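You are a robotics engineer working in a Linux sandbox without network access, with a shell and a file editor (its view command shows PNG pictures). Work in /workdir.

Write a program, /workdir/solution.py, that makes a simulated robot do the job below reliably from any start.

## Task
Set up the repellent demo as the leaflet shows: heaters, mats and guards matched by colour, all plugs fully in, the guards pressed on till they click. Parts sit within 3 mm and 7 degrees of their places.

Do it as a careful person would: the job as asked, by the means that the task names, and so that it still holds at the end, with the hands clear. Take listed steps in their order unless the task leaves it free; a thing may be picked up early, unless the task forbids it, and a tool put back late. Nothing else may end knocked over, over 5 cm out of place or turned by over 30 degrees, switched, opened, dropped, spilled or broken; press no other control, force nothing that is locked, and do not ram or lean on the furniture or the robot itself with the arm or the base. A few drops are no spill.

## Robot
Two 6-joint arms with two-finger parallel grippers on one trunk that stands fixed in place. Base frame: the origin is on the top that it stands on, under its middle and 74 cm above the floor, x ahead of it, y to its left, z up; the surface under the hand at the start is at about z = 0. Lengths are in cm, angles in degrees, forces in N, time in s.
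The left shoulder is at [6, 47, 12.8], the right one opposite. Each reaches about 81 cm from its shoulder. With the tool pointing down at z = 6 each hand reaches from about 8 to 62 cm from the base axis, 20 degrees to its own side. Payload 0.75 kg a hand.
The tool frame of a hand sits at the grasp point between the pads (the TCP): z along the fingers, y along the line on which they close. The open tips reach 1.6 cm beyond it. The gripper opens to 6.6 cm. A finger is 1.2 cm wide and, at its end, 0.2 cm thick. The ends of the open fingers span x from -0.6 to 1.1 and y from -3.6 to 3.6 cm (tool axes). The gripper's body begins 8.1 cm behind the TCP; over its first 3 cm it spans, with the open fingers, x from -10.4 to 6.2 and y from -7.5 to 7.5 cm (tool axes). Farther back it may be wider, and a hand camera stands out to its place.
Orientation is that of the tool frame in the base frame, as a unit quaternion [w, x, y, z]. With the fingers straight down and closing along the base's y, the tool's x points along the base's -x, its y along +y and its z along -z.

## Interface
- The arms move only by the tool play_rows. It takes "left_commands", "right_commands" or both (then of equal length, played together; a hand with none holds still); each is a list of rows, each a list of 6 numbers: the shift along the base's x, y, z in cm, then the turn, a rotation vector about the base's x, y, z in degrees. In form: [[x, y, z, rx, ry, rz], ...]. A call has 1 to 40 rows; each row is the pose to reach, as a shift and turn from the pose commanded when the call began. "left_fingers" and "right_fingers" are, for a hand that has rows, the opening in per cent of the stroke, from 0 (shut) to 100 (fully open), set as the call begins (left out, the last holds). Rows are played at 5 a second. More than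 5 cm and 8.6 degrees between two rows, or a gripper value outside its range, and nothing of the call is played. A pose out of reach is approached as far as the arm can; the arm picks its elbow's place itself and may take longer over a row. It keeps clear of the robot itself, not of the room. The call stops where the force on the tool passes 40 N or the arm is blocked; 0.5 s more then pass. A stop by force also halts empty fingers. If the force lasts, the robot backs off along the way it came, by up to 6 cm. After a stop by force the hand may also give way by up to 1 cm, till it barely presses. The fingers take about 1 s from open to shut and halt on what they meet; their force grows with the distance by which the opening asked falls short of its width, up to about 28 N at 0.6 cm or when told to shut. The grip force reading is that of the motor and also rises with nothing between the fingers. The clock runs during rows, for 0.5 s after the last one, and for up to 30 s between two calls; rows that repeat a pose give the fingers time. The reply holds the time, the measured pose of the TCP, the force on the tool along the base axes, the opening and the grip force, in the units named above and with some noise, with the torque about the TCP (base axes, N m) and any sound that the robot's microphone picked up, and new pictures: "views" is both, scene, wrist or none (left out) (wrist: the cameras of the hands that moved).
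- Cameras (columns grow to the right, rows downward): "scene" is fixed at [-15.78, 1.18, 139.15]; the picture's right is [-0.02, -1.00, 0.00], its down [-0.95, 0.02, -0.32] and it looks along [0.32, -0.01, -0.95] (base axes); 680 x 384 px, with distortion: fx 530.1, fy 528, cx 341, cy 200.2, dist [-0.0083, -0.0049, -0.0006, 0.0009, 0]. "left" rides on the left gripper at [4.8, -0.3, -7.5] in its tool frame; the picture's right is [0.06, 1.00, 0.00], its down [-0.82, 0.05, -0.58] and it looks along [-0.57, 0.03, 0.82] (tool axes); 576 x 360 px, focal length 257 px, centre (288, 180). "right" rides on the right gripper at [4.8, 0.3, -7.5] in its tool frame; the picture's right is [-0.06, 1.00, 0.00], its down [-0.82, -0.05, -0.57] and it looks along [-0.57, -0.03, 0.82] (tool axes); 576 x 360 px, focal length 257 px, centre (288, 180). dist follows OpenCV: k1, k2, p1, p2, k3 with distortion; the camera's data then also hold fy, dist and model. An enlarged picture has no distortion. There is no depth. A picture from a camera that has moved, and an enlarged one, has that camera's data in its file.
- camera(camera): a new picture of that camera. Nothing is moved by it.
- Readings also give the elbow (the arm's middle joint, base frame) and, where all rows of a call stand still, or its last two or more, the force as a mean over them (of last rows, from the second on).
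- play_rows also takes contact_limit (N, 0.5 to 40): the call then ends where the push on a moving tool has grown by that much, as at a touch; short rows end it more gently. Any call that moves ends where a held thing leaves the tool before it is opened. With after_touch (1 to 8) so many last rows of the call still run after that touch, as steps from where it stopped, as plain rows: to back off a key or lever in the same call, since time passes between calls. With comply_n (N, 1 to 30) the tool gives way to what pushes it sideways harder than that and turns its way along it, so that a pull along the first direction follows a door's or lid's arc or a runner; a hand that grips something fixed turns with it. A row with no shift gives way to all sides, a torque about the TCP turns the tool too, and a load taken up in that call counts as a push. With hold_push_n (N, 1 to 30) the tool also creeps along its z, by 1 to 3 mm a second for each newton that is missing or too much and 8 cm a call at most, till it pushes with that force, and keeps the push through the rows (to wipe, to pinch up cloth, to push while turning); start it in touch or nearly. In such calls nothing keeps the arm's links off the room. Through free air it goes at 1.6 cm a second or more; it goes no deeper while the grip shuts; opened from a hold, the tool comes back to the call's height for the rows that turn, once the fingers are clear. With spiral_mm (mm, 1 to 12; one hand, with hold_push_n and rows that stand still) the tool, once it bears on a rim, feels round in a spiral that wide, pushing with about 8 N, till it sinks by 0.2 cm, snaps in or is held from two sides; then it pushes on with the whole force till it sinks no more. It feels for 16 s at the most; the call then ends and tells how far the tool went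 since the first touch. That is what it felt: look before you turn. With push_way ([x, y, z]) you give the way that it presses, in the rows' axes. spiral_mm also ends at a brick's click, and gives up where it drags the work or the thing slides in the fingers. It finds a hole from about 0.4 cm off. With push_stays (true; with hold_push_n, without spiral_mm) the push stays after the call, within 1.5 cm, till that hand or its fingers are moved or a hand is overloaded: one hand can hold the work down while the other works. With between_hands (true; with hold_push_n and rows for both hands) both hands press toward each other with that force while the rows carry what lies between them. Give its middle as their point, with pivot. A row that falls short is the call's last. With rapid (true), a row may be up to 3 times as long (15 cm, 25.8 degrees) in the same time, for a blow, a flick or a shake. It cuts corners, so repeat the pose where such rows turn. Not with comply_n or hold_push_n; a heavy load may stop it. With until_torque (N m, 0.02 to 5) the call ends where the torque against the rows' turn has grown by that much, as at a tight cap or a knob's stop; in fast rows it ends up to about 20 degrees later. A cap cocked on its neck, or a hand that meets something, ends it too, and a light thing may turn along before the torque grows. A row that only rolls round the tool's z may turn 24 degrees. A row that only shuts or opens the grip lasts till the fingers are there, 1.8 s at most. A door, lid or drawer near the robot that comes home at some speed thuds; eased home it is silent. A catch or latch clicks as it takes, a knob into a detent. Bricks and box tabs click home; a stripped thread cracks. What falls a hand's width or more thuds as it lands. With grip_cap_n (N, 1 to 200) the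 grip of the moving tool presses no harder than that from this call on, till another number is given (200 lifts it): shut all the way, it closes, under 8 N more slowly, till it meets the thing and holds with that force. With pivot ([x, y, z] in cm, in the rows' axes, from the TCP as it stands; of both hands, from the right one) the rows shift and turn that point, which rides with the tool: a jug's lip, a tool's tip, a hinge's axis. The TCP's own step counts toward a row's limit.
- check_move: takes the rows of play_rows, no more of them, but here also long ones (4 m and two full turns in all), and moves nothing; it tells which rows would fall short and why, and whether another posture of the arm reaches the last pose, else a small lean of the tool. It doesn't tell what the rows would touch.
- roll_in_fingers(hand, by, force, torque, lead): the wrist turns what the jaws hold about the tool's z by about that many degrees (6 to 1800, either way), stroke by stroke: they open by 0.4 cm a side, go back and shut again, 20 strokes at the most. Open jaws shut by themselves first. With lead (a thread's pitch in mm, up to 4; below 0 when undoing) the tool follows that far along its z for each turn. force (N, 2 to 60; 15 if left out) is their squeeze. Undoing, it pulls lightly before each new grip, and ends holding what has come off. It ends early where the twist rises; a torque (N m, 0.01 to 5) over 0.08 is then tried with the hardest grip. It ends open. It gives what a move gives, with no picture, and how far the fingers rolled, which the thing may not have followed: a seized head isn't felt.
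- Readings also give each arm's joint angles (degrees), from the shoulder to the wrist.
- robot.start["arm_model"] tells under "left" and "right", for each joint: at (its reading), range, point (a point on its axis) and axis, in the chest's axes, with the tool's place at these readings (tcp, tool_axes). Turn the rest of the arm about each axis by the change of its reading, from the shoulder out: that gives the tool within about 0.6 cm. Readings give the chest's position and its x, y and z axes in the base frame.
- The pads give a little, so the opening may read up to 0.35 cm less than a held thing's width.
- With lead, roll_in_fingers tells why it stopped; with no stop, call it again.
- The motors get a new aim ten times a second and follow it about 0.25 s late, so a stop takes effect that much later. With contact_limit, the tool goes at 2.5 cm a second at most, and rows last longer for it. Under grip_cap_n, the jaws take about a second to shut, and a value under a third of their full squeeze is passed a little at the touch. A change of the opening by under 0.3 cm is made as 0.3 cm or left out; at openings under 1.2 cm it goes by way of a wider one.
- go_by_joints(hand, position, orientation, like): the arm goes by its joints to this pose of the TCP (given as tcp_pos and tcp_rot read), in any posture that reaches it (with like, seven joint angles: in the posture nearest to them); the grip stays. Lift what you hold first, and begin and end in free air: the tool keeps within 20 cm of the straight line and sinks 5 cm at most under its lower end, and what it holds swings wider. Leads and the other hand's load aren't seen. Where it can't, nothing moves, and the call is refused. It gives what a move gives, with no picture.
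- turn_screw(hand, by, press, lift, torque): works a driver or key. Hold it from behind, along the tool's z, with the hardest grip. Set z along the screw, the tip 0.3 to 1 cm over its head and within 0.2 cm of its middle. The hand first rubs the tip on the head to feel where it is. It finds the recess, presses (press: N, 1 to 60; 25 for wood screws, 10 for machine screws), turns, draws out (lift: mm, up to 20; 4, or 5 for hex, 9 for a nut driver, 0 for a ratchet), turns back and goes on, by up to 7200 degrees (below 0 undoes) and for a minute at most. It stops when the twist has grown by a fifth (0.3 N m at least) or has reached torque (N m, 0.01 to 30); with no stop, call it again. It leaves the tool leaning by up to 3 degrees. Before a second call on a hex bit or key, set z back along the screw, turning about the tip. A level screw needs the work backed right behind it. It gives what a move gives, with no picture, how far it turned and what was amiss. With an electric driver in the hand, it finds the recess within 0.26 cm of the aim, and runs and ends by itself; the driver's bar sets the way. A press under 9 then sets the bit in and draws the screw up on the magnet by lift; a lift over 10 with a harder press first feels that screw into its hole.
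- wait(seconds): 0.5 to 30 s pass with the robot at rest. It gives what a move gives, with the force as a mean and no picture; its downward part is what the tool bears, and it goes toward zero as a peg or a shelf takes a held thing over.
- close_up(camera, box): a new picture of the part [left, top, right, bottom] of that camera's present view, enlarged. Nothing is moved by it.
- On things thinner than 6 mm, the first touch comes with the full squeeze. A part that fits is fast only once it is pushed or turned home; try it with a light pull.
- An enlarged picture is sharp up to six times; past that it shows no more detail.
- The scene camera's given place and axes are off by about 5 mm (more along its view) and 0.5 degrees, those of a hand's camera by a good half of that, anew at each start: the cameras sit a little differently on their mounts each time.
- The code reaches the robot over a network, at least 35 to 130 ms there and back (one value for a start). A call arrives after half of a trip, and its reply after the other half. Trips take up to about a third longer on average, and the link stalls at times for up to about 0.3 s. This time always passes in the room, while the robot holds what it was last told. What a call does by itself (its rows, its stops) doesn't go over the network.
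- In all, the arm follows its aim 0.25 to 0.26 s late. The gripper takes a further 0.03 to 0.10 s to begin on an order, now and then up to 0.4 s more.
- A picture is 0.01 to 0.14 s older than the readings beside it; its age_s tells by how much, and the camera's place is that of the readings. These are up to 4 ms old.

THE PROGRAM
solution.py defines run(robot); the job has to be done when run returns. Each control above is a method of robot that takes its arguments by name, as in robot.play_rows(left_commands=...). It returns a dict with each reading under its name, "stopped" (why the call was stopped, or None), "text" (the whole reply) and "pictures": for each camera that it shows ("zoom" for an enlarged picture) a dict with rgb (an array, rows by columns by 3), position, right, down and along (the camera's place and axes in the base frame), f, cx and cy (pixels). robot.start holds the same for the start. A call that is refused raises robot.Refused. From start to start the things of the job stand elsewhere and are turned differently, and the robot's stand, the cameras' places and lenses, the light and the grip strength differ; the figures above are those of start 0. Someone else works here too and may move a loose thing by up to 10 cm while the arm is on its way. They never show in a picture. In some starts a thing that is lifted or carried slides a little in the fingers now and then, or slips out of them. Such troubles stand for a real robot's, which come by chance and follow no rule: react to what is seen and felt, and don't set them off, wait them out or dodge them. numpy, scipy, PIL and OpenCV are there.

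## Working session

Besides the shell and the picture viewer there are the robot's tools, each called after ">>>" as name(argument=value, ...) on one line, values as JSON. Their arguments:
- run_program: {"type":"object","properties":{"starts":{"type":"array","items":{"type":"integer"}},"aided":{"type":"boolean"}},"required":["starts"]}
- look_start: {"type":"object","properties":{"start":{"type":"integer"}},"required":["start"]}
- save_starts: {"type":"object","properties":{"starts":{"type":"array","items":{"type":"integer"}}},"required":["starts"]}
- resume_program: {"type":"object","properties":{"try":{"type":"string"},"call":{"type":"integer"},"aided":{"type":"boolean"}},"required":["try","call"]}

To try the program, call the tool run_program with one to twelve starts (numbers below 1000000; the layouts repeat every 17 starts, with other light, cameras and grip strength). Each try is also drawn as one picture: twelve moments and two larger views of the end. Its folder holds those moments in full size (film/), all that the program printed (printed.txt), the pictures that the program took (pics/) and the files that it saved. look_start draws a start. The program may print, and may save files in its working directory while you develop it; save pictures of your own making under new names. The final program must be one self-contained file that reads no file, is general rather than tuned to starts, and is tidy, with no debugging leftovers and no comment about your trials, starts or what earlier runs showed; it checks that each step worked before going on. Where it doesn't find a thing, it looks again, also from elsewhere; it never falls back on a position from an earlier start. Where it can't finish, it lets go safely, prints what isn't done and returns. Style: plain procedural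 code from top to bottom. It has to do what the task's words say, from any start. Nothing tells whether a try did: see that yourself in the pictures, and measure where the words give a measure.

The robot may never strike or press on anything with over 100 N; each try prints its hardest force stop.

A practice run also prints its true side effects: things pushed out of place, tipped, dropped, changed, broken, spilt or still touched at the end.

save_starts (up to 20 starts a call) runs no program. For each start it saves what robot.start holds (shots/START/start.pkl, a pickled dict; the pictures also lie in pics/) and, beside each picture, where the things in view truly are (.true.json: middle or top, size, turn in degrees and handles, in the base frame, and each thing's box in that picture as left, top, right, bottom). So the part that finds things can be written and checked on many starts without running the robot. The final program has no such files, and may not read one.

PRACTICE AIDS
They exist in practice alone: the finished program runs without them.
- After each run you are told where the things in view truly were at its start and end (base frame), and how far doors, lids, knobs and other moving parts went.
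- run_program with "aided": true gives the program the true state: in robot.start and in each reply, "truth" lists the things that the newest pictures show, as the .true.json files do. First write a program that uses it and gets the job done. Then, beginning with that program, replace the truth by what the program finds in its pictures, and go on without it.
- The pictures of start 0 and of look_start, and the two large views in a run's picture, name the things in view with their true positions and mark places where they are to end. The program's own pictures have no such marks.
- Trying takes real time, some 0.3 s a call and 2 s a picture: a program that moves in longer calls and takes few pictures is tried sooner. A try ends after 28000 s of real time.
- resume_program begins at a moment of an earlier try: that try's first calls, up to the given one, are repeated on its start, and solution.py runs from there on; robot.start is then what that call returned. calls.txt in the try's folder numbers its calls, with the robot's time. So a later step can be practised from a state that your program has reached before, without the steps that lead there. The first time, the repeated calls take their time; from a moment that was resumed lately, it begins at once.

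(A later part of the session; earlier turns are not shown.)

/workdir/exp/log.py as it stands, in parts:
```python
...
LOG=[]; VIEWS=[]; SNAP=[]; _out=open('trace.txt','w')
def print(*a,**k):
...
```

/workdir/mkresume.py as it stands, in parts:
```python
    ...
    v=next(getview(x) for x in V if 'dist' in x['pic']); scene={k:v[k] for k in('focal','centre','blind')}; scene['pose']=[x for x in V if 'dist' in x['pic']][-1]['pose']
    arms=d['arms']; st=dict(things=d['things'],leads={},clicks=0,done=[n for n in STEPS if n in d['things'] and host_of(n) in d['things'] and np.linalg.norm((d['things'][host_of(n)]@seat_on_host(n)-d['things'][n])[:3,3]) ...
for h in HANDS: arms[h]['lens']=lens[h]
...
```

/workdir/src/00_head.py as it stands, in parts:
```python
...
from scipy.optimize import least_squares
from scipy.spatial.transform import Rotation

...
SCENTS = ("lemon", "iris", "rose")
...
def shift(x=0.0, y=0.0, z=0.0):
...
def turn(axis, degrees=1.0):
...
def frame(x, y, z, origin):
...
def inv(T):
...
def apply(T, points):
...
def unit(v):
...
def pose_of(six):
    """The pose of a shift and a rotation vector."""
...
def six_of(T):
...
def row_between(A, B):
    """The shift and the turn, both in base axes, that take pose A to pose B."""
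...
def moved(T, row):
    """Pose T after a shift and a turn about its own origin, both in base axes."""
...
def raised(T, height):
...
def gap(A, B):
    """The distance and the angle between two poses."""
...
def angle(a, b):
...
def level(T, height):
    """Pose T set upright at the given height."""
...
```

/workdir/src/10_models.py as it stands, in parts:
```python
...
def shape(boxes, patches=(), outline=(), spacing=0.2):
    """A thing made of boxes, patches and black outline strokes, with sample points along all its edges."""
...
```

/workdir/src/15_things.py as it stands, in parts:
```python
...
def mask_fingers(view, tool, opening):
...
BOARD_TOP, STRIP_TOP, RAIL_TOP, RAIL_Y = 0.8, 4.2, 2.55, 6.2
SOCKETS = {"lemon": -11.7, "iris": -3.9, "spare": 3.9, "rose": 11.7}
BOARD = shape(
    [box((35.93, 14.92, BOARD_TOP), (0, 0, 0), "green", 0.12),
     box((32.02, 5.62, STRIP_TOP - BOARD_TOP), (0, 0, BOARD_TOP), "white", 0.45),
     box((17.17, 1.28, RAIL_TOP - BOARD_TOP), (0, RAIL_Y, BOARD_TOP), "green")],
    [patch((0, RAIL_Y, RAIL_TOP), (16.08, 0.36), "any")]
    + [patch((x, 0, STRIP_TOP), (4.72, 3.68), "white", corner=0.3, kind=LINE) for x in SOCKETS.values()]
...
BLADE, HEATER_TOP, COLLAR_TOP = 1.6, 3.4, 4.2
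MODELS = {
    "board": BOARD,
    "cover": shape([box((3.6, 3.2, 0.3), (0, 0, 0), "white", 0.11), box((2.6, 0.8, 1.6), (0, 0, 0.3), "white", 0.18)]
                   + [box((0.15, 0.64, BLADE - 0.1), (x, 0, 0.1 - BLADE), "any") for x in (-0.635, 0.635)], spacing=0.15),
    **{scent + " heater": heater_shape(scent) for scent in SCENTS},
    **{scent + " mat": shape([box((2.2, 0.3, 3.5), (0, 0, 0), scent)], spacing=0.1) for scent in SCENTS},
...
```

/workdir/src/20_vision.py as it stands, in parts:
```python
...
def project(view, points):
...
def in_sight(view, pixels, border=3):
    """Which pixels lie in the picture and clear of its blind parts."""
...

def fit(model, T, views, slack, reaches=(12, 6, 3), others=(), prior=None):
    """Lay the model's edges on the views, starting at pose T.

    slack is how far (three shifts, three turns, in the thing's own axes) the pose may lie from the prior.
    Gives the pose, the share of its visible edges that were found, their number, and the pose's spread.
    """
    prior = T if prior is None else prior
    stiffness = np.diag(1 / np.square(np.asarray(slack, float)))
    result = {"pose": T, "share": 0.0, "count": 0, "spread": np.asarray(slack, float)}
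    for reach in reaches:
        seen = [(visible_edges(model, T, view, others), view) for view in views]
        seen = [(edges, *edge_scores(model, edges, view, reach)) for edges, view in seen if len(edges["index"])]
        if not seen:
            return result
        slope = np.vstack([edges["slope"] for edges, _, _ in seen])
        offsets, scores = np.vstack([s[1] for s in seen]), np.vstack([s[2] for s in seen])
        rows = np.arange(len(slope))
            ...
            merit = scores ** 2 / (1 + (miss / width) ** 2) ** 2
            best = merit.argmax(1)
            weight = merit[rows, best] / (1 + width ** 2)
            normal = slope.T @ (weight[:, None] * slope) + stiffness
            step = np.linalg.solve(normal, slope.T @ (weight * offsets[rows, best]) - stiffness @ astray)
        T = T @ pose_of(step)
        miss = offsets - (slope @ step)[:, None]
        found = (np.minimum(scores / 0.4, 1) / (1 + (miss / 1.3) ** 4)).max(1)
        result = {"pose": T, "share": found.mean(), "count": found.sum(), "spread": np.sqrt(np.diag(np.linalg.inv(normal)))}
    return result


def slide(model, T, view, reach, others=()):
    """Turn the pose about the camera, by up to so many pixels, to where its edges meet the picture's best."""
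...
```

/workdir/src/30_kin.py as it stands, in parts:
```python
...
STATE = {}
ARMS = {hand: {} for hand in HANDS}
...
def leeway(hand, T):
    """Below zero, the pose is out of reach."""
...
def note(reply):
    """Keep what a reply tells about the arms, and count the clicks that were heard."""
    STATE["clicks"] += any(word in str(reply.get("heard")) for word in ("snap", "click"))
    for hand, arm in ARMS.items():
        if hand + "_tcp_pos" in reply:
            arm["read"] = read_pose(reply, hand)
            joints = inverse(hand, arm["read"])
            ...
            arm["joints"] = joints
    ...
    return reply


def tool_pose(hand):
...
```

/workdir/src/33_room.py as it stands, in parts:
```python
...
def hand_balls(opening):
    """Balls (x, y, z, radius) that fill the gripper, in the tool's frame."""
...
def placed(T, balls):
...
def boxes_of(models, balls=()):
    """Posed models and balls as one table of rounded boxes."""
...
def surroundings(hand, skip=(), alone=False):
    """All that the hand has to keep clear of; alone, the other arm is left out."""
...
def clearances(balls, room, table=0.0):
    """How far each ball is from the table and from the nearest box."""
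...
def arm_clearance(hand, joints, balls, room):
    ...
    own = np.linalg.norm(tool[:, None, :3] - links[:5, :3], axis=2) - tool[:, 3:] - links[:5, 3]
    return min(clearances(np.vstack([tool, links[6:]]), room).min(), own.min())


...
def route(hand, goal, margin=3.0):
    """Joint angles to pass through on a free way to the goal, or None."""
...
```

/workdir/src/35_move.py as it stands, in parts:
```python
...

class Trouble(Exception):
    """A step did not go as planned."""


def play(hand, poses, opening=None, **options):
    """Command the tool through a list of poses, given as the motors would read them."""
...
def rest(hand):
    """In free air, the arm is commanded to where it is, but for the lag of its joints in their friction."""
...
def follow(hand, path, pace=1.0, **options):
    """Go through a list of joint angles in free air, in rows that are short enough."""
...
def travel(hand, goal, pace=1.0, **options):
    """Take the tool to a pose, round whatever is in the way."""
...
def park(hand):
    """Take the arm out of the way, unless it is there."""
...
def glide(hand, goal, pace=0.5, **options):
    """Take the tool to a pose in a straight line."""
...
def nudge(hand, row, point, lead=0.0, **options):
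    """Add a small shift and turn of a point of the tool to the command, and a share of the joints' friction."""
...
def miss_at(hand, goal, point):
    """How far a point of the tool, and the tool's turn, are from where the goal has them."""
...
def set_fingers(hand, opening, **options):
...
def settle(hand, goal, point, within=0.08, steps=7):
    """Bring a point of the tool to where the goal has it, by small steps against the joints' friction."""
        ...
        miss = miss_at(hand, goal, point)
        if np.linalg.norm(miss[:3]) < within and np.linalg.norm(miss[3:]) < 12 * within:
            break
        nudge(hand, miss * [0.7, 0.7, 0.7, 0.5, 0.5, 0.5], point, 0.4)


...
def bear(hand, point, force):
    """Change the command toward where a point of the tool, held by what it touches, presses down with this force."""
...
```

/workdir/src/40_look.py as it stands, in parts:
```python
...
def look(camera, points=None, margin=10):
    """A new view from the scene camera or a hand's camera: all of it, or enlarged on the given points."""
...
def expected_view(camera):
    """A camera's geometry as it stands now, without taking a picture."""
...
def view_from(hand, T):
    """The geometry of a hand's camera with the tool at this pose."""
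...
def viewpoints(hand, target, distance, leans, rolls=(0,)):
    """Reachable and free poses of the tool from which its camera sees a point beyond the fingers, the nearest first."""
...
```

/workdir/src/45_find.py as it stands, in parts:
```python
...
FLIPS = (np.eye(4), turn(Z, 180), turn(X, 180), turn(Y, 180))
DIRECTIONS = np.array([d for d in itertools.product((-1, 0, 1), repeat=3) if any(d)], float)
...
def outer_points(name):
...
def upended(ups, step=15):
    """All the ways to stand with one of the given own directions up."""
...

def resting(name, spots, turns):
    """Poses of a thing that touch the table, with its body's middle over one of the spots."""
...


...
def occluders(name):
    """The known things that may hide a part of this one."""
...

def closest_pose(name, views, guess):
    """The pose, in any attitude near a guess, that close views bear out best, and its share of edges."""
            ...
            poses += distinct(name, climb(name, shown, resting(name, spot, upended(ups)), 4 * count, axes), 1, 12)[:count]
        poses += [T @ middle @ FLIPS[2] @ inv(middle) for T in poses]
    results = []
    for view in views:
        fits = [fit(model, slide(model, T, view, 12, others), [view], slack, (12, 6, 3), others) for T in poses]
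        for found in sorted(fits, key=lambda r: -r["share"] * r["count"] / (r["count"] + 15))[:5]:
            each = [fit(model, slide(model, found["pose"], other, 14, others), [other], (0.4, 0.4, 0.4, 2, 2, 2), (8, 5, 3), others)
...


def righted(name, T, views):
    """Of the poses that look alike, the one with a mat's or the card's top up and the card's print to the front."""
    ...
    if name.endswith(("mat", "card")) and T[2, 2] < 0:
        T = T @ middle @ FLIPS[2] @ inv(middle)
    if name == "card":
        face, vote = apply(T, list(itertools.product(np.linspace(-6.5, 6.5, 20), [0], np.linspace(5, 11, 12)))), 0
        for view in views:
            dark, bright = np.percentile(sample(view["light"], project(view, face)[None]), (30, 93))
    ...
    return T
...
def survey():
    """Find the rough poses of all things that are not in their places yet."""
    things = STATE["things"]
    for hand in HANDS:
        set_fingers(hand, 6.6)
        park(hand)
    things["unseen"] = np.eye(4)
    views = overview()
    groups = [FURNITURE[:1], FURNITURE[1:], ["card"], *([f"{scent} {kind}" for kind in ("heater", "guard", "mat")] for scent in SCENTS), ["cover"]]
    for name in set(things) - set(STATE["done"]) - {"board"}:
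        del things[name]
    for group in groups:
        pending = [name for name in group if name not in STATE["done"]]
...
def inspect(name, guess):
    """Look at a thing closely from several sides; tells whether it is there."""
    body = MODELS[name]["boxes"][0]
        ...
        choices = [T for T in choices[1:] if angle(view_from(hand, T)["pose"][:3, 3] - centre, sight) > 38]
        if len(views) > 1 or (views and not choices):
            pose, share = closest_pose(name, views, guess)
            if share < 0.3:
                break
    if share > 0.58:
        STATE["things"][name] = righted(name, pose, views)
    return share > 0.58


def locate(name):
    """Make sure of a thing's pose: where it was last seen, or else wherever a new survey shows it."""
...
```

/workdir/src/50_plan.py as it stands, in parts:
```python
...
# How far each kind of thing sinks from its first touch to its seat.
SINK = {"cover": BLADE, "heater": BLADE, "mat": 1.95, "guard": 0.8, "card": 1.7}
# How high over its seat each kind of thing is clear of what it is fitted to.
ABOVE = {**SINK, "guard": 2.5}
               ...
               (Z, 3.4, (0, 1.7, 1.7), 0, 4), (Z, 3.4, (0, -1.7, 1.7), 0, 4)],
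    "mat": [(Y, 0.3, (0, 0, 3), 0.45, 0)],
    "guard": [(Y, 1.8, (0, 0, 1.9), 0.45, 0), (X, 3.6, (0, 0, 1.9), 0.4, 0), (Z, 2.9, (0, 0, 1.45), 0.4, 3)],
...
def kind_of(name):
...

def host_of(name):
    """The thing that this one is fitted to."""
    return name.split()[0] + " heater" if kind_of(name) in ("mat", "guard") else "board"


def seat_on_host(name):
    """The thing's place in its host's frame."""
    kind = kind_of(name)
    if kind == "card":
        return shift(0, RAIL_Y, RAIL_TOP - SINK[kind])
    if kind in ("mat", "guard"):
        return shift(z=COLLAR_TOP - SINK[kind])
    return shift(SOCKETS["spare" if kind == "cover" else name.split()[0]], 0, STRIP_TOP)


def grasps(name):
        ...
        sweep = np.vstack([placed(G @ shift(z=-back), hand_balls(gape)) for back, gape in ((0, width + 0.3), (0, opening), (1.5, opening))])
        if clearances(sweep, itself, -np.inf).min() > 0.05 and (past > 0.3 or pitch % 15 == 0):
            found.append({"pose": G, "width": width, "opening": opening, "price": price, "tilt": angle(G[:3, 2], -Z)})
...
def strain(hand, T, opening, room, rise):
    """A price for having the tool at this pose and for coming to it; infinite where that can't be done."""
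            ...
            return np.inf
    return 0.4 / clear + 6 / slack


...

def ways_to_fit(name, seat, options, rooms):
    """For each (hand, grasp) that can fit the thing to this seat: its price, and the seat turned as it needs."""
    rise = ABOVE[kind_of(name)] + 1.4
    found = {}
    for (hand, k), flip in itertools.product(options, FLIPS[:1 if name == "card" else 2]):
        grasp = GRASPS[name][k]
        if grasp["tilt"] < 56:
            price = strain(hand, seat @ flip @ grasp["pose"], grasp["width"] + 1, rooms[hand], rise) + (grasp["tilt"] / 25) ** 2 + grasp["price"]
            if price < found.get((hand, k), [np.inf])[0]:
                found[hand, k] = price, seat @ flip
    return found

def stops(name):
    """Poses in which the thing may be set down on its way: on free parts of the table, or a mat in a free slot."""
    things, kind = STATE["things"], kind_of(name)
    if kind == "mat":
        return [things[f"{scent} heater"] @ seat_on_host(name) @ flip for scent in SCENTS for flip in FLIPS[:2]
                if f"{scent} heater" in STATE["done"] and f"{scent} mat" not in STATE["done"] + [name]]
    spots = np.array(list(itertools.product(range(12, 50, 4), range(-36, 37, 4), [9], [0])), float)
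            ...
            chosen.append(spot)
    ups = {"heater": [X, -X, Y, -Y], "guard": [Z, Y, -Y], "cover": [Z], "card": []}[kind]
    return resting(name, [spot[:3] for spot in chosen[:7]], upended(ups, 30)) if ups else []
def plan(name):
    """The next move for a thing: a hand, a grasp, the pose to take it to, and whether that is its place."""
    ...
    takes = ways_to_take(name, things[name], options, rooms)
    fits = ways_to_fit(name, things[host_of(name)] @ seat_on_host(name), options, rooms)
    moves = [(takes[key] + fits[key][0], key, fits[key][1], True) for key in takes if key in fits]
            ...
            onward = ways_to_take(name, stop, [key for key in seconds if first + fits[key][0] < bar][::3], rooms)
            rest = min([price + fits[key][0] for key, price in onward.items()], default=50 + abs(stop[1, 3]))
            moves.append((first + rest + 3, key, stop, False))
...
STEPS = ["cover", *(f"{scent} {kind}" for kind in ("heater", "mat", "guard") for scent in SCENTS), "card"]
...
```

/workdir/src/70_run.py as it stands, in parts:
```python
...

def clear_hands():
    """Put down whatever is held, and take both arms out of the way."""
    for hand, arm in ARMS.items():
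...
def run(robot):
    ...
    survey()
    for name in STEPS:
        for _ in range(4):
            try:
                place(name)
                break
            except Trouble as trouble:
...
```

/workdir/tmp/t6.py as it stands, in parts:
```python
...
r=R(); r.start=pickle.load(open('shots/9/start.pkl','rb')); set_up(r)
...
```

```bash
cd /workdir && grep -h "seated\|blocked\|snap" runs/017_start34/trace.txt runs/017_start36/trace.txt | grep -v "\[1[2-6][0-9][0-9]\].*blocked" | cut -c1-130; grep -h "held" runs/017_start36/trace.txt | tail -3 | cut -c1-150;  grep -h "lower" runs/017_start36/trace.txt | tail -22 | cut -c1-150
```

```text
[171]      push 25 0.08 [ 4.7  5.4 18.2] snap
[181]   seated cover 0.65 [ 0.02  0.05  0.15  2.28 -0.56  0.3 ] clicks 1
[259]      push 16 0.0 [-0.7 -2.5 11.3] snap
[267]   seated lemon heater 0.76 [-0.   -0.01  0.05  0.18  0.05  0.23] clicks 2
[404]      push 28 0.04 [ 3.4  6.9 18. ] snap
[414]   seated iris heater 0.79 [-0.01  0.06  0.03  0.61  0.14 -0.23] clicks 3
[546]      push 25 0.02 [ 2.6  3.9 21. ] snap
[555]   seated rose heater 0.74 [ 0.03 -0.03  0.05 -0.63  0.02  0.16] clicks 4
[633]   seated lemon mat 0.85 [ 0.02  0.02 -0.1   0.42  0.1  -0.15] clicks 4
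[709]   seated iris mat 0.8 [ 0.03 -0.07 -0.1   0.51 -0.08  0.09] clicks 4
[818]   seated rose mat 0.71 [ 0.01 -0.03 -0.08  0.61 -0.17 -0.08] clicks 4
[952]      push 22 0.04 [ 5.9 -4.3 12.7] snap
[960]   seated lemon guard 0.77 [-0.02  0.01  0.02  0.21  0.46  0.65] clicks 5
[154]      push 25 0.01 [ 2.4  4.1 21.8] snap
[163]   seated cover 0.56 [-0.01 -0.01  0.21 -0.6  -0.13  0.35] clicks 1
[291]      push 23 0.01 [ 2.   4.4 18. ] snap
[299]   seated lemon heater 0.75 [ 0.01  0.03  0.01  1.13 -0.25  0.07] clicks 2
[512]      push 23 0.01 [ 7.2  4.6 19.7] snap
[522]   seated iris heater 0.7 [-0.01 -0.02  0.01 -0.39 -0.23  0.42] clicks 3
[645]      push 20 0.0 [ 6.3  4.9 11.4] snap
[653]   seated rose heater 0.82 [ 0.02 -0.01  0.02 -0.15  0.01  0.02] clicks 4
[734]   seated lemon mat 0.71 [ 0.02  0.05 -0.06  0.23 -0.07 -0.41] clicks 4
[816]   seated iris mat 0.8 [-0.01 -0.   -0.07  0.63  0.47  0.5 ] clicks 4
[901]   seated rose mat 0.69 [-0.   -0.03 -0.08 -0.18 -0.03 -0.18] clicks 4
[990]      push 26 0.01 [ 1.5  3.  19.8] snap
[999]   seated lemon guard 0.72 [ 0.   -0.   -0.   -0.25  0.24  0.51] clicks 5
[1095]      push 16 0.0 [-0.6 -0.3  8.8] snap
[1103]   seated iris guard 0.76 [-0.05 -0.01  0.04  0.04 -0.05  0.72] clicks 6
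[1700]   blocked [-0.01 -0.08 -0.83 -0.46  0.08 -0.35]
[1750]      push 25 0.01 [ 2.6  2.5 23.6] snap
[1760]   seated rose guard 0.7 [-0.03  0.03  0.03  0.11 -0.24  0.1 ] clicks 7
[1836]   seated card 0.64 [ 0.08  0.01 -0.16  0.29  0.58  0.11] clicks 7
[1796]     held 0.84 146 slid [-0.06 -0.29 -0.    0.88  0.09  0.21] off [ 0.29 -0.35  2.84  0.65  0.61  0.58]
[1804]     held 0.74 136 slid [ 0.05  0.04 -0.    0.03 -0.1   0.06] off [-0.1  -0.09  2.08  0.02 -0.04 -0.32]
[1827]     held 0.68 95 slid [-0.07  0.04  0.43 -0.03 -0.04  0.57] off [-0.1   0.1  -0.14  0.39 -0.09  0.56]
[1743]      lower [-0.02 -0.02 -0.3  -0.02  0.09  0.33] [-0.2  1.  11.4]
[1799]      lower [-0.08 -0.06 -2.33 -0.19  0.39  0.36] [3.  2.5 1.9]
[1800]      lower [ 0.09  0.05 -2.17 -0.03  0.06  0.36] [2.9 2.8 2.9]
[1805]      lower [ 0.2   0.19 -2.04  0.3  -0.13 -0.16] [-7.2 -7.2 -3.3]
[1806]      lower [ 0.14  0.11 -1.9   0.3  -0.13 -0.17] [-7.9 -6.9 -3. ]
[1807]      lower [ 0.08  0.04 -1.8   0.38 -0.22 -0.17] [-6.2 -5.4 -2.6]
[1808]      lower [-0.02 -0.05 -1.77  0.22 -0.05 -0.09] [-4.1 -4.9  0.2]
[1809]      lower [-0.11 -0.11 -1.73  0.14  0.04 -0.1 ] [1. 1. 2.]
[1810]      lower [-0.09 -0.09 -1.52 -0.02 -0.13 -0.19] [4.8 1.8 7.4]
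[1811]      lower [-0.11  0.05 -1.27  0.06 -0.05  0.12] [5.  2.3 3.4]
[1812]      lower [-0.01  0.01 -1.1   0.04 -0.03  0.07] [5.9 4.1 2.4]
[1813]      lower [ 0.    0.   -1.09  0.03 -0.02  0.05] [4.  2.  1.9]
[1814]      lower [ 0.03  0.01 -0.79  0.02 -0.02  0.02] [5.4 4.4 3. ]
[1815]      lower [ 0.    0.02 -0.75  0.09  0.07  0.01] [4.7 3.  3.2]
[1816]      lower [ 0.05 -0.01 -0.48 -0.1   0.05 -0.01] [5.1 4.2 1.9]
[1817]      lower [-0.03  0.   -0.43 -0.07  0.2  -0.02] [4.2 3.5 3.1]
[1818]      lower [-0.02  0.01 -0.29 -0.05  0.14 -0.02] [4.4 2.  3. ]
[1819]      lower [-0.02 -0.02 -0.17 -0.11  0.18 -0.02] [2.9 1.9 3.2]
[1820]      lower [-0.08 -0.02 -0.14 -0.08  0.29 -0.02] [1.8 0.7 3.4]
[1821]      lower [-0.03 -0.    0.03 -0.14  0.12 -0.02] [2.5 2.3 3.6]
[1822]      lower [ 0.   -0.01  0.21 -0.1   0.08 -0.03] [3.2 0.4 6.8]
[1823]      lower [-0.05 -0.01  0.23 -0.15  0.14 -0.02] [ 4.   2.2 12.5]
```

```bash
cd /workdir && python3 - <<'E'
def edit(p,*pairs):
    s=open(p).read()
    for a,b in pairs:
        assert s.count(a)==1,(p,a,s.count(a))
        s=s.replace(a,b)
    open(p,'w').write(s)
edit('src/00_head.py',('from scipy.spatial.transform','from scipy.spatial import ConvexHull\nfrom scipy.spatial.transform'))
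edit('src/20_vision.py',
 ('others=(), prior=None):','others=(), prior=None, about=np.eye(4)):'),
 ('''    slack is how far (three shifts, three turns, in the thing's own axes) the pose may lie from the prior.
''','''    slack is how far (three shifts, three turns, in the frame "about" that rides on the thing) the pose may lie from the prior.
'''),
 ('''    stiffness = np.diag(1 / np.square(np.asarray(slack, float)))
''','''    strains = np.array([six_of(inv(about) @ pose_of(step) @ about) for step in 1e-3 * np.eye(6)]) * 1e3 / slack
    stiffness = strains @ strains.T
'''),
 ('''    Gives the pose, the share of its visible edges that were found, their number, and the pose's spread.''','''    Gives the pose, the share of its visible edges that were found, and their number.'''),
 (''', "spread": np.asarray(slack, float)}''','}'),
 (''', "spread": np.sqrt(np.diag(np.linalg.inv(normal)))}''','}'))
edit('src/30_kin.py',
 ('and count the clicks that were heard','and whether a click was heard'),
 ('STATE["clicks"] += any','STATE["clicked"] |= any'),
 ('clicks=0','clicked=False, failed=[]'))
edit('src/33_room.py',
 ('''    return min(clearances(np.vstack([tool, links[6:]]), room).min(), own.min())''',
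  '''    return min(clearances(np.vstack([tool, links[6:]]), room).min(), own.min(), 3 * (own[:, 0].min() - 5.2))'''))
edit('src/35_move.py',
 ('''        if np.linalg.norm(miss[:3]) < within and np.linalg.norm(miss[3:]) < 12 * within:
            break
''','''        there = np.linalg.norm(miss[:3]) < within and np.linalg.norm(miss[3:]) < 12 * within
        if there or (miss[2] < 0 and ARMS[hand]["force"][2] > TOUCH):
            break
'''),
 ('''class Trouble''','''# The upward force, in N, from which the tool is taken to bear on something, and the hardest that it presses.
TOUCH, HARDEST = 10, 35


class Trouble'''))
edit('src/45_find.py',
 ('''def resting(name''','''def attitudes(name):
    """The own directions that can point up while the thing rests on the table."""
    points = outer_points(name)
    hull = ConvexHull(points)
    areas = np.linalg.norm(np.cross(*(points[hull.simplices[:, k]] - points[hull.simplices[:, 0]] for k in (1, 2))), axis=1)
    return np.unique(-hull.equations[areas > 0.3, :3].round(3) + 0.0, axis=0)


def resting(name'''),
 ('''        poses += [T @ middle @ FLIPS[2] @ inv(middle) for T in poses]
''','''        poses += [T @ middle @ FLIPS[2] @ inv(middle) for T in poses]
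        lying = resting(name, spot, upended([up for up in attitudes(name) if up[0] > 0 or (up[0] == 0 and up[1] >= 0)], 20))
        lying = [fit(model, slide(model, T, views[0], 36, others), views[:1], (1, 1, 1, 5, 5, 5), (10, 4), others) for T in lying]
        poses += [found["pose"] for found in sorted(lying, key=worth)[-8:]]
'''),
 ('''sorted(fits, key=lambda r: -r["share"] * r["count"] / (r["count"] + 15))[:5]''','sorted(fits, key=worth)[-5:]'),
 ('''def closest_pose(''','''def worth(found):
    """How convincing a fit is."""
    return found["share"] * found["count"] / (found["count"] + 15)


def closest_pose('''),
 ('''        T = T @ middle @ FLIPS[2] @ inv(middle)
    if name == "card":''','''        T = T @ middle @ FLIPS[2] @ inv(middle)
    if name.endswith(("mat", "card")) and angle(T[:3, 2], Z) < 5:
        T = level(T @ middle, (T @ middle)[2, 3]) @ inv(middle)
    if name == "card":'''))
edit('src/50_plan.py',
 ('"mat": 1.95','"mat": 2.0'),
 ('"mat": [(Y, 0.3, (0, 0, 3), 0.45, 0)]','"mat": [(Y, 0.3, (0, 0, 3.2), 0.35, 0)]'),
 ('(past > 0.3 or pitch','(past > 0.2 or pitch'),
 ('''def host_of(name):
    """The thing that this one is fitted to."""
    return name.split()[0] + " heater" if kind_of(name) in ("mat", "guard") else "board"


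def seat_on_host(name):
    """The thing's place in its host's frame."""
    kind = kind_of(name)
    if kind == "card":
        return shift(0, RAIL_Y, RAIL_TOP - SINK[kind])
    if kind in ("mat", "guard"):
        return shift(z=COLLAR_TOP - SINK[kind])
    return shift(SOCKETS["spare" if kind == "cover" else name.split()[0]], 0, STRIP_TOP)
''','''def on_board(name):
    """The thing's place in the board's frame."""
    kind = kind_of(name)
    if kind == "card":
        return shift(0, RAIL_Y, RAIL_TOP - SINK[kind])
    height = STRIP_TOP + (COLLAR_TOP - SINK[kind] if kind in ("mat", "guard") else 0)
    return shift(SOCKETS["spare" if kind == "cover" else name.split()[0]], 0, height)


def places(name):
    """The poses in which the thing is in its place."""
    return [STATE["things"]["board"] @ on_board(name) @ flip for flip in FLIPS[:1 if name == "card" else 2]]
'''),
 ('''    return 0.4 / clear + 6 / slack
''','''    failures = sum((np.array(gap(T, failed)) < (3, 22)).all() for failed in STATE["failed"])
    return 0.4 / clear + 6 / slack + 2 * failures ** 2
'''),
 ('''def ways_to_fit(name, seat, options, rooms):
    """For each (hand, grasp) that can fit the thing to this seat: its price, and the seat turned as it needs."""''','''def ways_to_fit(name, options, rooms):
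    """For each (hand, grasp) that can fit the thing to its place: its price, and the thing's pose there."""'''),
 ('''    for (hand, k), flip in itertools.product(options, FLIPS[:1 if name == "card" else 2]):''','''    for (hand, k), seat in itertools.product(options, places(name)):'''),
 ('seat @ flip @ grasp["pose"]','seat @ grasp["pose"]'),
 ('price, seat @ flip\n','price, seat\n'),
 ('''        return [things[f"{scent} heater"] @ seat_on_host(name) @ flip for scent in SCENTS for flip in FLIPS[:2]
                if f"{scent} heater" in STATE["done"] and f"{scent} mat" not in STATE["done"] + [name]]''',
  '''        return [T for other in STEPS if kind_of(other) == "mat" and other not in STATE["done"] + [name] for T in places(other)]'''),
 ('''    things, kind = STATE["things"], kind_of(name)
    if kind == "mat":''','''    kind = kind_of(name)
    if kind == "mat":'''),
 ('"cover": [Z], "card"','"cover": [(0, 0.78, 0.62), (0, -0.78, 0.62)], "card"'),
 ('fits = ways_to_fit(name, things[host_of(name)] @ seat_on_host(name), options, rooms)','fits = ways_to_fit(name, options, rooms)'),
 ('default=50 + abs(stop[1, 3]))','default=50 + abs(stop[1, 3]) + angle(stop[:3, 2], Z))'))
E
cat > src/60_handle.py <<'E'


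# ---------------------------------------------------------------- handling

TIP = np.array([0.3, 0, 1.6])
CLICKING = ("cover", "heater", "guard")
# Where the shut fingers can press on a thing, in its own frame.
TOPS = {"cover": (0, 0, 1.9), "heater": (0, 1.4, HEATER_TOP), "guard": (0, 0, 2.9)}


def other_hand(hand):
    return HANDS[hand == "left"]


def refit(model, starts, views, slack, others, reach=16, about=np.eye(4)):
    """The best fit of a model near one of the given poses."""
    fits = [fit(model, start, views, slack, (10, 5, 3), others, T, about)
            for T in starts for start in [T] + [slide(model, T, view, reach, others) for view in views]]
    return max(fits, key=worth)


def confirm(hand, name):
    """Look at a thing that lies before the hand, and correct its pose."""
    things = STATE["things"]
    view = look(hand, apply(things[name], outer_points(name)), 40)
    slack = (0.4, 0.4, 0.4, 0.2, 0.2, 2) if things[name][2, 2] > 0.999 else (0.4, 0.4, 0.4, 1, 1, 1)
    found = refit(MODELS[name], [things[name]], [view], slack, occluders(name), 36, shift(*MODELS[name]["boxes"][0]["middle"]))
    print("   confirm", view["id"], round(found["share"], 2), row_between(things[name], found["pose"]))  #DBG
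    if found["share"] < 0.5 or found["count"] < 12:
        raise Trouble(f"the {name} is not where it was")
    things[name] = found["pose"]


def holding(hand):
    """Whether the fingers still have what they took."""
    arm = ARMS[hand]
    return bool(arm["load"]) and arm["opening"] > arm["grasp"]["width"] - min(0.6, 0.75 * arm["grasp"]["width"])


def check_hold(hand):
    if not holding(hand):
        raise Trouble(f"the {ARMS[hand]['load']} slipped out of the fingers")


def squared(grip, grasp):
    """A thing's pose in the tool's frame, set midway between the pads and flat against them."""
    return inv(grasp["pose"] @ pose_of(six_of(inv(grip @ grasp["pose"])) * [1, 0, 1, 0, 1, 0]))


def first_in_reach(hand, poses):
    return next((T for T in poses if leeway(hand, T) > 0), poses[-1])


def take(hand, name, grasp):
    """Pick a thing up."""
    arm, things = ARMS[hand], STATE["things"]
    park(other_hand(hand))
    set_fingers(hand, grasp["opening"])
    before = things[name] @ grasp["pose"] @ shift(z=-3.5)
    travel(hand, first_in_reach(hand, [before @ shift(z=-3.5), raised(before, 3), before]))
    confirm(hand, name)
    glide(hand, things[name] @ grasp["pose"] @ shift(z=-3.5))
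    confirm(hand, name)
    goal = things[name] @ grasp["pose"]
    for back, within in ((2.5, 0.2), (0.7, 0.15)):
        glide(hand, goal @ shift(z=-back))
        settle(hand, goal @ shift(z=-back), TIP, within, 3)
    settle(hand, goal, TIP)
    print("   at grasp", miss_at(hand, goal, TIP), arm["force"])  #DBG
    play(hand, [arm["aim"]] * 8, 0)
    print("   closed", arm["opening"], miss_at(hand, goal, TIP), arm["force"])  #DBG
    if abs(arm["opening"] - grasp["width"] + 0.1) > min(0.45, grasp["width"] / 2):
        set_fingers(hand, grasp["opening"])
        raise Trouble(f"the {name} was not gripped as planned")
    arm.update(load=name, grasp=grasp, grip=squared(inv(tool_pose(hand)) @ things.pop(name), grasp))
    for height in (0.8, 2, 3.5):
        glide(hand, raised(goal, height), 0.3)
    print("   lifted", arm["opening"], arm["force"])  #DBG
    check_hold(hand)


def post_watch(hand, points):
    """Bring the other hand to where its camera sees the points from the side; gives the cameras that see them."""
    watcher = other_hand(hand)
    spot, size = (points.min(0) + points.max(0)) / 2, np.ptp(points, axis=0).max()
    own = expected_view(hand)["pose"][:3, 3] - spot
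    room = boxes_of([(MODELS[name], T) for name, T in STATE["things"].items()], placed(tool_pose(hand), hand_balls(ARMS[hand]["opening"])))
    choices = []
    for T in [T for distance in (17, 25, 33) for T in viewpoints(watcher, spot, distance + size, (45, 57, 68), (-40, 0, 40))]:
        view = view_from(watcher, T)
        sight = view["pose"][:3, 3] - spot
        line = np.linspace([*(spot + 3.5 * unit(sight)), 0.6], [*(spot + sight), 0.6], 25)
        if clearances(line, room).min() > 0:
            askew = abs(abs(unit(sight) @ tool_pose(hand)[:3, 1]) - 0.65)
            choices.append((abs(unit(sight) @ unit(own)) + np.linalg.norm(sight) / 60 + askew
                            - 3 * in_sight(view, project(view, points), 10).mean(), T))
    for _, T in sorted(choices, key=lambda item: item[0])[:8]:
        way = route(watcher, T, 4)
        if way:
            follow(watcher, way)
            return [hand, watcher]
    return [hand]


def assembly():
    """The board and the heaters in it, as one shape."""
    boxes, patches = list(BOARD["boxes"]), list(BOARD["patches"])
    for name in [name for name in STATE["done"] if kind_of(name) == "heater"]:
        boxes += [{**b, "middle": apply(on_board(name), b["middle"])} for b in MODELS[name]["boxes"][:2]]
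        patches += [{**p, "middle": apply(on_board(name), p["middle"])} for p in MODELS[name]["patches"]]
    return shape(boxes, patches, spacing=0.25)


def views_of_seat(cameras, name, pose, seat):
    """Views of a thing at its seat, each camera's place corrected by how it sees the board."""
    things, views, model = STATE["things"], [], assembly()
    points = np.vstack([apply(pose, outer_points(name)), apply(seat, 5 * unit(DIRECTIONS))])
    others = [(MODELS[other], T) for other, T in {**things, name: pose}.items()
              if other != "board" and (kind_of(other) != "heater" or other not in STATE["done"])]
    for camera in cameras:
        view = look(camera, points, 25)
        if views:
            mask_fingers(view, views[0]["tool"], ARMS[cameras[0]]["opening"])
        found = refit(model, [things["board"]], [view], (0.3, 0.3, 0.3, 0.4, 0.4, 0.4), others, 30, inv(things["board"]) @ seat)
        print("    host", view["id"], round(found["share"], 2), round(found["count"]), row_between(seat, found["pose"] @ inv(things["board"]) @ seat))  #DBG
        view["fix"] = things["board"] @ inv(found["pose"])
        view["pose"] = view["fix"] @ view["pose"]
        views.append(view)
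    return views


def sight(hand, cameras, seat):
    """See how the held thing stands to its seat; gives the pose of the tool that would have it there."""
    arm = ARMS[hand]
    name, grip = arm["load"], squared(arm["grip"], arm["grasp"])
    views = views_of_seat(cameras, name, tool_pose(hand) @ grip, seat)
    check_hold(hand)
    tool, slack, pinch = views[0]["fix"] @ tool_pose(hand), (0.12, 0.015, 0.12, 0.5, 2, 0.5), inv(grip) @ shift(0.3, 0, 1.1)
    found = refit(MODELS[name], [tool @ grip], views, slack, occluders(name), 16, pinch)
    if found["share"] < 0.66:
        slid = [tool @ grip @ pinch @ turn(Y, degrees) @ shift(z=out) @ inv(pinch) for degrees in range(-24, 25, 8) for out in (-0.4, 0, 0.5)]
        other = refit(MODELS[name], slid, views, slack, occluders(name), 24, pinch)
        found = other if worth(other) > worth(found) + 0.04 else found
    print("    held", round(found["share"], 2), round(found["count"]), "slid", six_of(inv(tool @ grip @ pinch) @ found["pose"] @ pinch), "off", row_between(seat, found["pose"]))  #DBG
    STATE.setdefault("dbg", []).append((name, "board", [(v["id"], v["pose"]) for v in views], found["pose"], STATE["things"]["board"]))  #DBG
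    if found["share"] > 0.4:
        arm["grip"] = inv(tool) @ found["pose"]
    return inv(views[0]["fix"]) @ seat @ inv(arm["grip"])


def lower(hand, goal, point, until, guided=-np.inf):
    """Go down toward the goal in small steps, to the given height over it or till something resists.

    Under the height from which the thing is guided by its seat, the tool yields to the side. Gives the height that is left.
    """
    arm = ARMS[hand]
    for _ in range(60):
        miss = miss_at(hand, goal, point)
        if -miss[2] < until or arm["force"][2] > TOUCH:
            break
        if -miss[2] < guided:
            goal = moved(goal @ shift(*point), -miss * [0.5, 0.5, 0, 0.3, 0.3, 0.3]) @ shift(*-point)
            miss = miss_at(hand, goal, point)
        step = 0.12 if np.linalg.norm(miss[:2]) < 0.1 or -miss[2] < guided else 0.05
        nudge(hand, np.r_[0.7 * miss[:2], -step, 0.3 * miss[3:]], point, 0.4 * (arm["force"][2] < 4))
        print("     lower", miss_at(hand, goal, point), arm["force"])  #DBG
    return -miss_at(hand, goal, point)[2]


def push(hand, point, most):
    """Press down, harder and harder up to a force, till a click is heard; then ease off."""
    start, force = apply(tool_pose(hand), point), TOUCH
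    for _ in range(16):
        sunk = (start - apply(tool_pose(hand), point))[2]
        if STATE["clicked"] or sunk > 1.2 or ARMS[hand]["force"][2] > most - 1:
            break
        force = min(max(force, ARMS[hand]["force"][2]) + 4, most + 1)
        reply = bear(hand, point, force)
        print("     push", round(force), round(sunk, 2), ARMS[hand]["force"], reply.get("heard"))  #DBG
        if reply["stopped"]:
            break
    for _ in range(8):
        if ARMS[hand]["force"][2] > 5:
            bear(hand, point, 1)


def let_go(hand):
    """Open the fingers and back away from the thing."""
    arm = ARMS[hand]
    STATE["things"][arm["load"]] = tool_pose(hand) @ arm["grip"]
    arm["load"] = None
    play(hand, [arm["aim"]] * 5, min(arm["grasp"]["width"] + 1.2, 6.6))
    rest(hand)
    glide(hand, tool_pose(hand) @ shift(z=-3.5), 0.4)


def set_down(hand, pose):
    """Put the held thing on the table."""
    goal = pose @ inv(ARMS[hand]["grip"])
    travel(hand, first_in_reach(hand, [raised(goal, 5), raised(goal, 3.5)]), 0.7)
    check_hold(hand)
    glide(hand, raised(goal, 1.8))
    settle(hand, raised(goal, 1.0), TIP, 0.15)
    lower(hand, goal, TIP, -1.0, 0.3)
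    check_hold(hand)
    let_go(hand)


def enter(hand, cameras, seat):
    """Lower the held thing into its seat, feeling round for it where it doesn't go in; gives the point that leads."""
    arm = ARMS[hand]
    kind = kind_of(arm["load"])
    inside = SINK[kind] - 0.35
    goal = sight(hand, cameras, seat)
    for spiral in (3, 3, 4, 5):
        point = apply(arm["grip"], -BLADE * Z if kind in ("heater", "cover") else 0 * Z)
        settle(hand, raised(goal, ABOVE[kind] + 0.8), point, 0.12)
        lower(hand, goal, point, SINK[kind] + 0.6)
        goal = sight(hand, cameras, seat)
        if lower(hand, goal, point, -0.6, inside) > inside:
            print("  blocked", miss_at(hand, goal, point))  #DBG
            bear(hand, point, 4)
            reply = play(hand, [arm["aim"]] * 3, hold_push_n=9, spiral_mm=spiral, push_way=[0, 0, -1])
            print("  spiral", miss_at(hand, goal, point), arm["force"], reply["stopped"], reply.get("heard"))  #DBG
            lower(hand, goal, point, -0.6, np.inf)
        goal = sight(hand, cameras, seat)
        if STATE["clicked"] or -miss_at(hand, goal, point)[2] < inside:
            return point
        bear(hand, point, 0)
        rest(hand)
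        glide(hand, raised(tool_pose(hand), 1.2), 0.3)
    raise Trouble(f"the {arm['load']} doesn't go in")


def insert(hand, seat):
    """Fit the held thing into a seat on the board and let go of it; gives the cameras that see it."""
    arm = ARMS[hand]
    name = arm["load"]
    kind, goal = kind_of(name), seat @ inv(arm["grip"])
    travel(hand, first_in_reach(hand, [raised(goal, ABOVE[kind] + height) for height in (3.2, 2.4, 1.4)]), 0.7)
    check_hold(hand)
    glide(hand, raised(goal, ABOVE[kind] + 1.4))
    cameras = post_watch(hand, np.vstack([apply(raised(seat, height), outer_points(name)) for height in (1, ABOVE[kind] + 1)]))
    point = enter(hand, cameras, seat)
    push(hand, point, HARDEST if kind in CLICKING else TOUCH + 4)
    let_go(hand)
    return cameras


def press(name, seat):
    """Press a thing home with the shut fingers; gives the camera that sees it."""
    rooms = {hand: surroundings(hand, [name], alone=True) for hand in HANDS}
    choices = [(hand, lean, seat @ flip @ shift(*TOPS[kind_of(name)]) @ turn(Z, yaw) @ turn(Y, 180 - lean) @ shift(*-TIP))
               for hand in HANDS for flip in FLIPS[:2] for yaw in range(0, 360, 30) for lean in range(-45, 46, 15)]
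    prices = [strain(hand, T, 0, rooms[hand], 3.5) + (lean / 15) ** 2 for hand, lean, T in choices]
    if min(prices) == np.inf:
        raise Trouble(f"there is no way to press the {name}")
    hand, _, goal = choices[np.argmin(prices)]
    park(other_hand(hand))
    set_fingers(hand, 0)
    travel(hand, first_in_reach(hand, [raised(goal, 5), raised(goal, 3.5)]))
    glide(hand, raised(goal, 2))
    goal = inv(views_of_seat([hand], name, seat, seat)[0]["fix"]) @ goal
    settle(hand, raised(goal, 0.8), TIP, 0.12)
    lower(hand, goal, TIP, -0.6, 0.2)
    push(hand, TIP, HARDEST + 2)
    rest(hand)
    glide(hand, raised(tool_pose(hand), 3.5), 0.4)
    return [hand]


def height_in_seat(name, seat, cameras):
    """How far a thing that has been let go of is seen to stand above its seat."""
    views = views_of_seat(cameras, name, seat, seat)
    found = refit(MODELS[name], [seat, raised(seat, 0.6)], views, (0.1, 0.1, 0.3, 1.5, 1.5, 1.5), occluders(name))
    off = row_between(seat, found["pose"])
    print("  seated", name, round(found["share"], 2), off, STATE["clicked"])  #DBG
    STATE.setdefault("dbg", []).append((name, "board", [(v["id"], v["pose"]) for v in views], found["pose"], STATE["things"]["board"]))  #DBG
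    if found["share"] < 0.45 or np.linalg.norm(off[:2]) > 0.4 or np.linalg.norm(off[3:]) > 7:
        raise Trouble(f"the {name} is not seen in its seat")
    STATE["things"][name] = raised(seat, max(off[2], 0))
    return off[2]


def bring(name):
    """Take a thing to its place, by way of other places where it has to be gripped anew.

    Gives its pose there and the cameras that see it.
    """
    for _ in range(4):
        hand = locate(name)
        for seat in places(name):
            if (np.array(gap(seat, STATE["things"][name])) < (0.5, 8)).all():
                return seat, [hand]
        hand, grasp, goal, final = plan(name)
        print(name, hand, "width", grasp["width"], "tilt", round(grasp["tilt"]), "final", final, round(STATE["price"], 1), "call", len(LOG))  #DBG
        STATE["tried"] = STATE["things"][name] @ grasp["pose"]
        take(hand, name, grasp)
        STATE["tried"] = goal @ grasp["pose"]
        if final:
            return goal, insert(hand, goal)
        (insert if kind_of(name) == "mat" else set_down)(hand, goal)
    raise Trouble(f"the {name} could not be brought within reach of its place")


def place(name):
    """Fit a thing to the board, and make sure by ear or by eye that it is fully in."""
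    seat, cameras = bring(name)
    if not STATE["clicked"]:
        height = height_in_seat(name, seat, cameras)
        if kind_of(name) in CLICKING:
            print("no click", name)  #DBG
            cameras = press(name, seat)
            height = 0 if STATE["clicked"] else height_in_seat(name, seat, cameras)
        if height > (0.08 if kind_of(name) in CLICKING else 0.25):
            raise Trouble(f"the {name} is not fully in")
    STATE["things"][name] = seat
    STATE["done"].append(name)
E
python3 - <<'E'
def edit(p,*pairs):
    s=open(p).read()
    for a,b in pairs:
        assert s.count(a)==1,(p,a,s.count(a))
        s=s.replace(a,b)
    open(p,'w').write(s)
edit('/workdir/src/45_find.py',
 ('''    """Look at a thing closely from several sides; tells whether it is there."""''','''    """Look at a thing closely from several sides; if it is there, gives the hand that looks at it."""'''),
 ('''        STATE["things"][name] = righted(name, pose, views)
    return share > 0.58
''','''        STATE["things"][name] = righted(name, pose, views)
        return hand
    return None
'''),
 ('''    things = STATE["things"]
    if name in things and inspect(name, things[name]):
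        return
    for _ in range(2):
        if any(inspect(name, guess) for guess in STATE["leads"].pop(name, [])[name in things:]):
            return
        survey()
        if name in things and inspect(name, things[name]):
            return
    raise''','''    things = STATE["things"]
    for again in (False, True, True):
        if again:
            survey()
        guesses = [things[name]] if name in things else []
        for guess in guesses + STATE["leads"].pop(name, [])[len(guesses):]:
            hand = inspect(name, guess)
            if hand:
                return hand
    raise'''),
 ('''        if len(views) > 1 or (views and not choices):
            pose, share = closest_pose(name, views, guess)
''','''        if len(views) > 1 or (views and not choices):
            pose, share = closest_pose(name, views, guess)
            print("  inspect", name, [view["id"] for view in views], round(share, 2), pose[:3, 3], "tilt", round(angle(pose[:3, 2], Z)))  #DBG
'''))
edit('/workdir/src/70_run.py',
 ('''    for name in STEPS:
        for _ in range(4):
''','''    for name in STEPS:
        STATE.update(clicked=False, failed=[])
        for _ in range(5):
            STATE["tried"] = np.eye(4)
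'''),
 ('''                clear_hands()
        else''','''                STATE["failed"].append(STATE["tried"])
                clear_hands()
        else'''))
E
sed -i 's/host_of(n) in d\[.things.\] and .*<.01\])/False])/' mkresume.py
./build exp/none.py; ./py tmp/t6.py runs/017_start39 cover 65 66;  ./py tmp/t6.py runs/017_start39 cover 65 66 67 68; ./py -c "
from dev import *
for n in ('cover','lemon heater','lemon guard','lemon mat'): print(attitudes(n))"; cat tmp/t3.py
```

```text
1776 solution.py
guess [  51.37   30.83    1.17 -102.7   -43.58  -98.03]
0.8635848373290355 [ 52.52  31.49   1.47 118.81 -51.29 -25.54] tilt 127.25692952349627 5.34287166595459
0.91 167
0.86 151
guess [  51.37   30.83    1.17 -102.7   -43.58  -98.03]
0.8712896141442289 [ 52.47  31.57   1.5  118.42 -51.15 -25.92] tilt 126.79447609106113 8.76219916343689
0.91 167
0.85 150
0.9 169
0.87 160
[[-1.    0.    0.  ]
 [-0.95  0.   -0.3 ]
 [-0.81  0.    0.59]
 [ 0.   -1.    0.  ]
 [ 0.   -0.8  -0.6 ]
 [ 0.   -0.76  0.65]
 [ 0.    0.   -1.  ]
 [ 0.    0.    1.  ]
 [ 0.    0.76  0.65]
 [ 0.    0.8  -0.6 ]
 [ 0.    1.    0.  ]
 [ 0.81  0.    0.59]
 [ 0.95  0.   -0.3 ]
 [ 1.    0.    0.  ]]
[[-1.    0.    0.  ]
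 [-0.73  0.   -0.68]
 [-0.69  0.    0.73]
 [ 0.   -1.    0.  ]
 [ 0.   -0.52  0.85]
 [ 0.   -0.36 -0.93]
 [ 0.    0.   -1.  ]
 [ 0.    0.    1.  ]
 [ 0.    0.36 -0.93]
 [ 0.    0.52  0.85]
 [ 0.    1.    0.  ]
 [ 0.69  0.    0.73]
 [ 0.73  0.   -0.68]
 [ 1.    0.    0.  ]]
[[-1.  0.  0.]
 [ 0. -1.  0.]
 [ 0.  0. -1.]
 [ 0.  0.  1.]
 [ 0.  1.  0.]
 [ 1.  0.  0.]]
[[-1.  0.  0.]
 [ 0. -1.  0.]
 [ 0.  0. -1.]
 [ 0.  0.  1.]
 [ 0.  1.  0.]
 [ 1.  0.  0.]]
from dev import *
ims=[]
for r in [r for r in sorted(glob.glob('runs/015_*')) if r[-2:] not in ('17','29')][int(sys.argv[1])::2]:
    V=[d for d in views(r) if 'name' in d]; t={**layout(int(r[-2:])),**truth(r)}; out=[]
    for full in sorted({d['name'] for d in V}):
        name=full.replace('repellent ','').replace('socket ','').replace('scent ','')
        if not any(k in name for k in sys.argv[2].split(',')): continue
        vs=[getview(d) for d in V if d['name']==full]; things=STATE['things']; things.pop('unseen')
        for h in ('plug holder','mat holder'): things[h]=shift(*t[h]['centre'][:2],0)@turn(Z,t[h]['yaw'])
        t0=time.time(); T,sh=closest_pose(name,vs,shift(*(np.array(t[name]['centre'])+[.5,-.4,-1])))
        P=outer_points(name); c=apply(T,(P.max(0)+P.min(0))/2)
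        others=[s for U,s in STATE['laid'] if min(gap(U@f,T)[1] for f in FLIPS[:2])>20]
        out.append(f"{name[:1]}{name.split()[-1][:3]}{len(vs)} {sh*100:.0f}>{max(others+[0])*100:.0f} {np.linalg.norm(c-t[name]['centre']):.1f} t{angle(T[:3,2],Z):.0f}/{t[name]['tilt']} |")
        ims.append(cv2.resize(draw(vs[0],[(MODELS[name],fit(MODELS[name],T,vs[:1],(.3,.3,.3,1,1,1),(4,3))['pose'])],1,1.15),(150,150)))
    print(r[-2:],' '.join(out),f'{time.time()-t0:.1f}s')
mont(ims,12,f'tmp/a{sys.argv[1]}.png')
```

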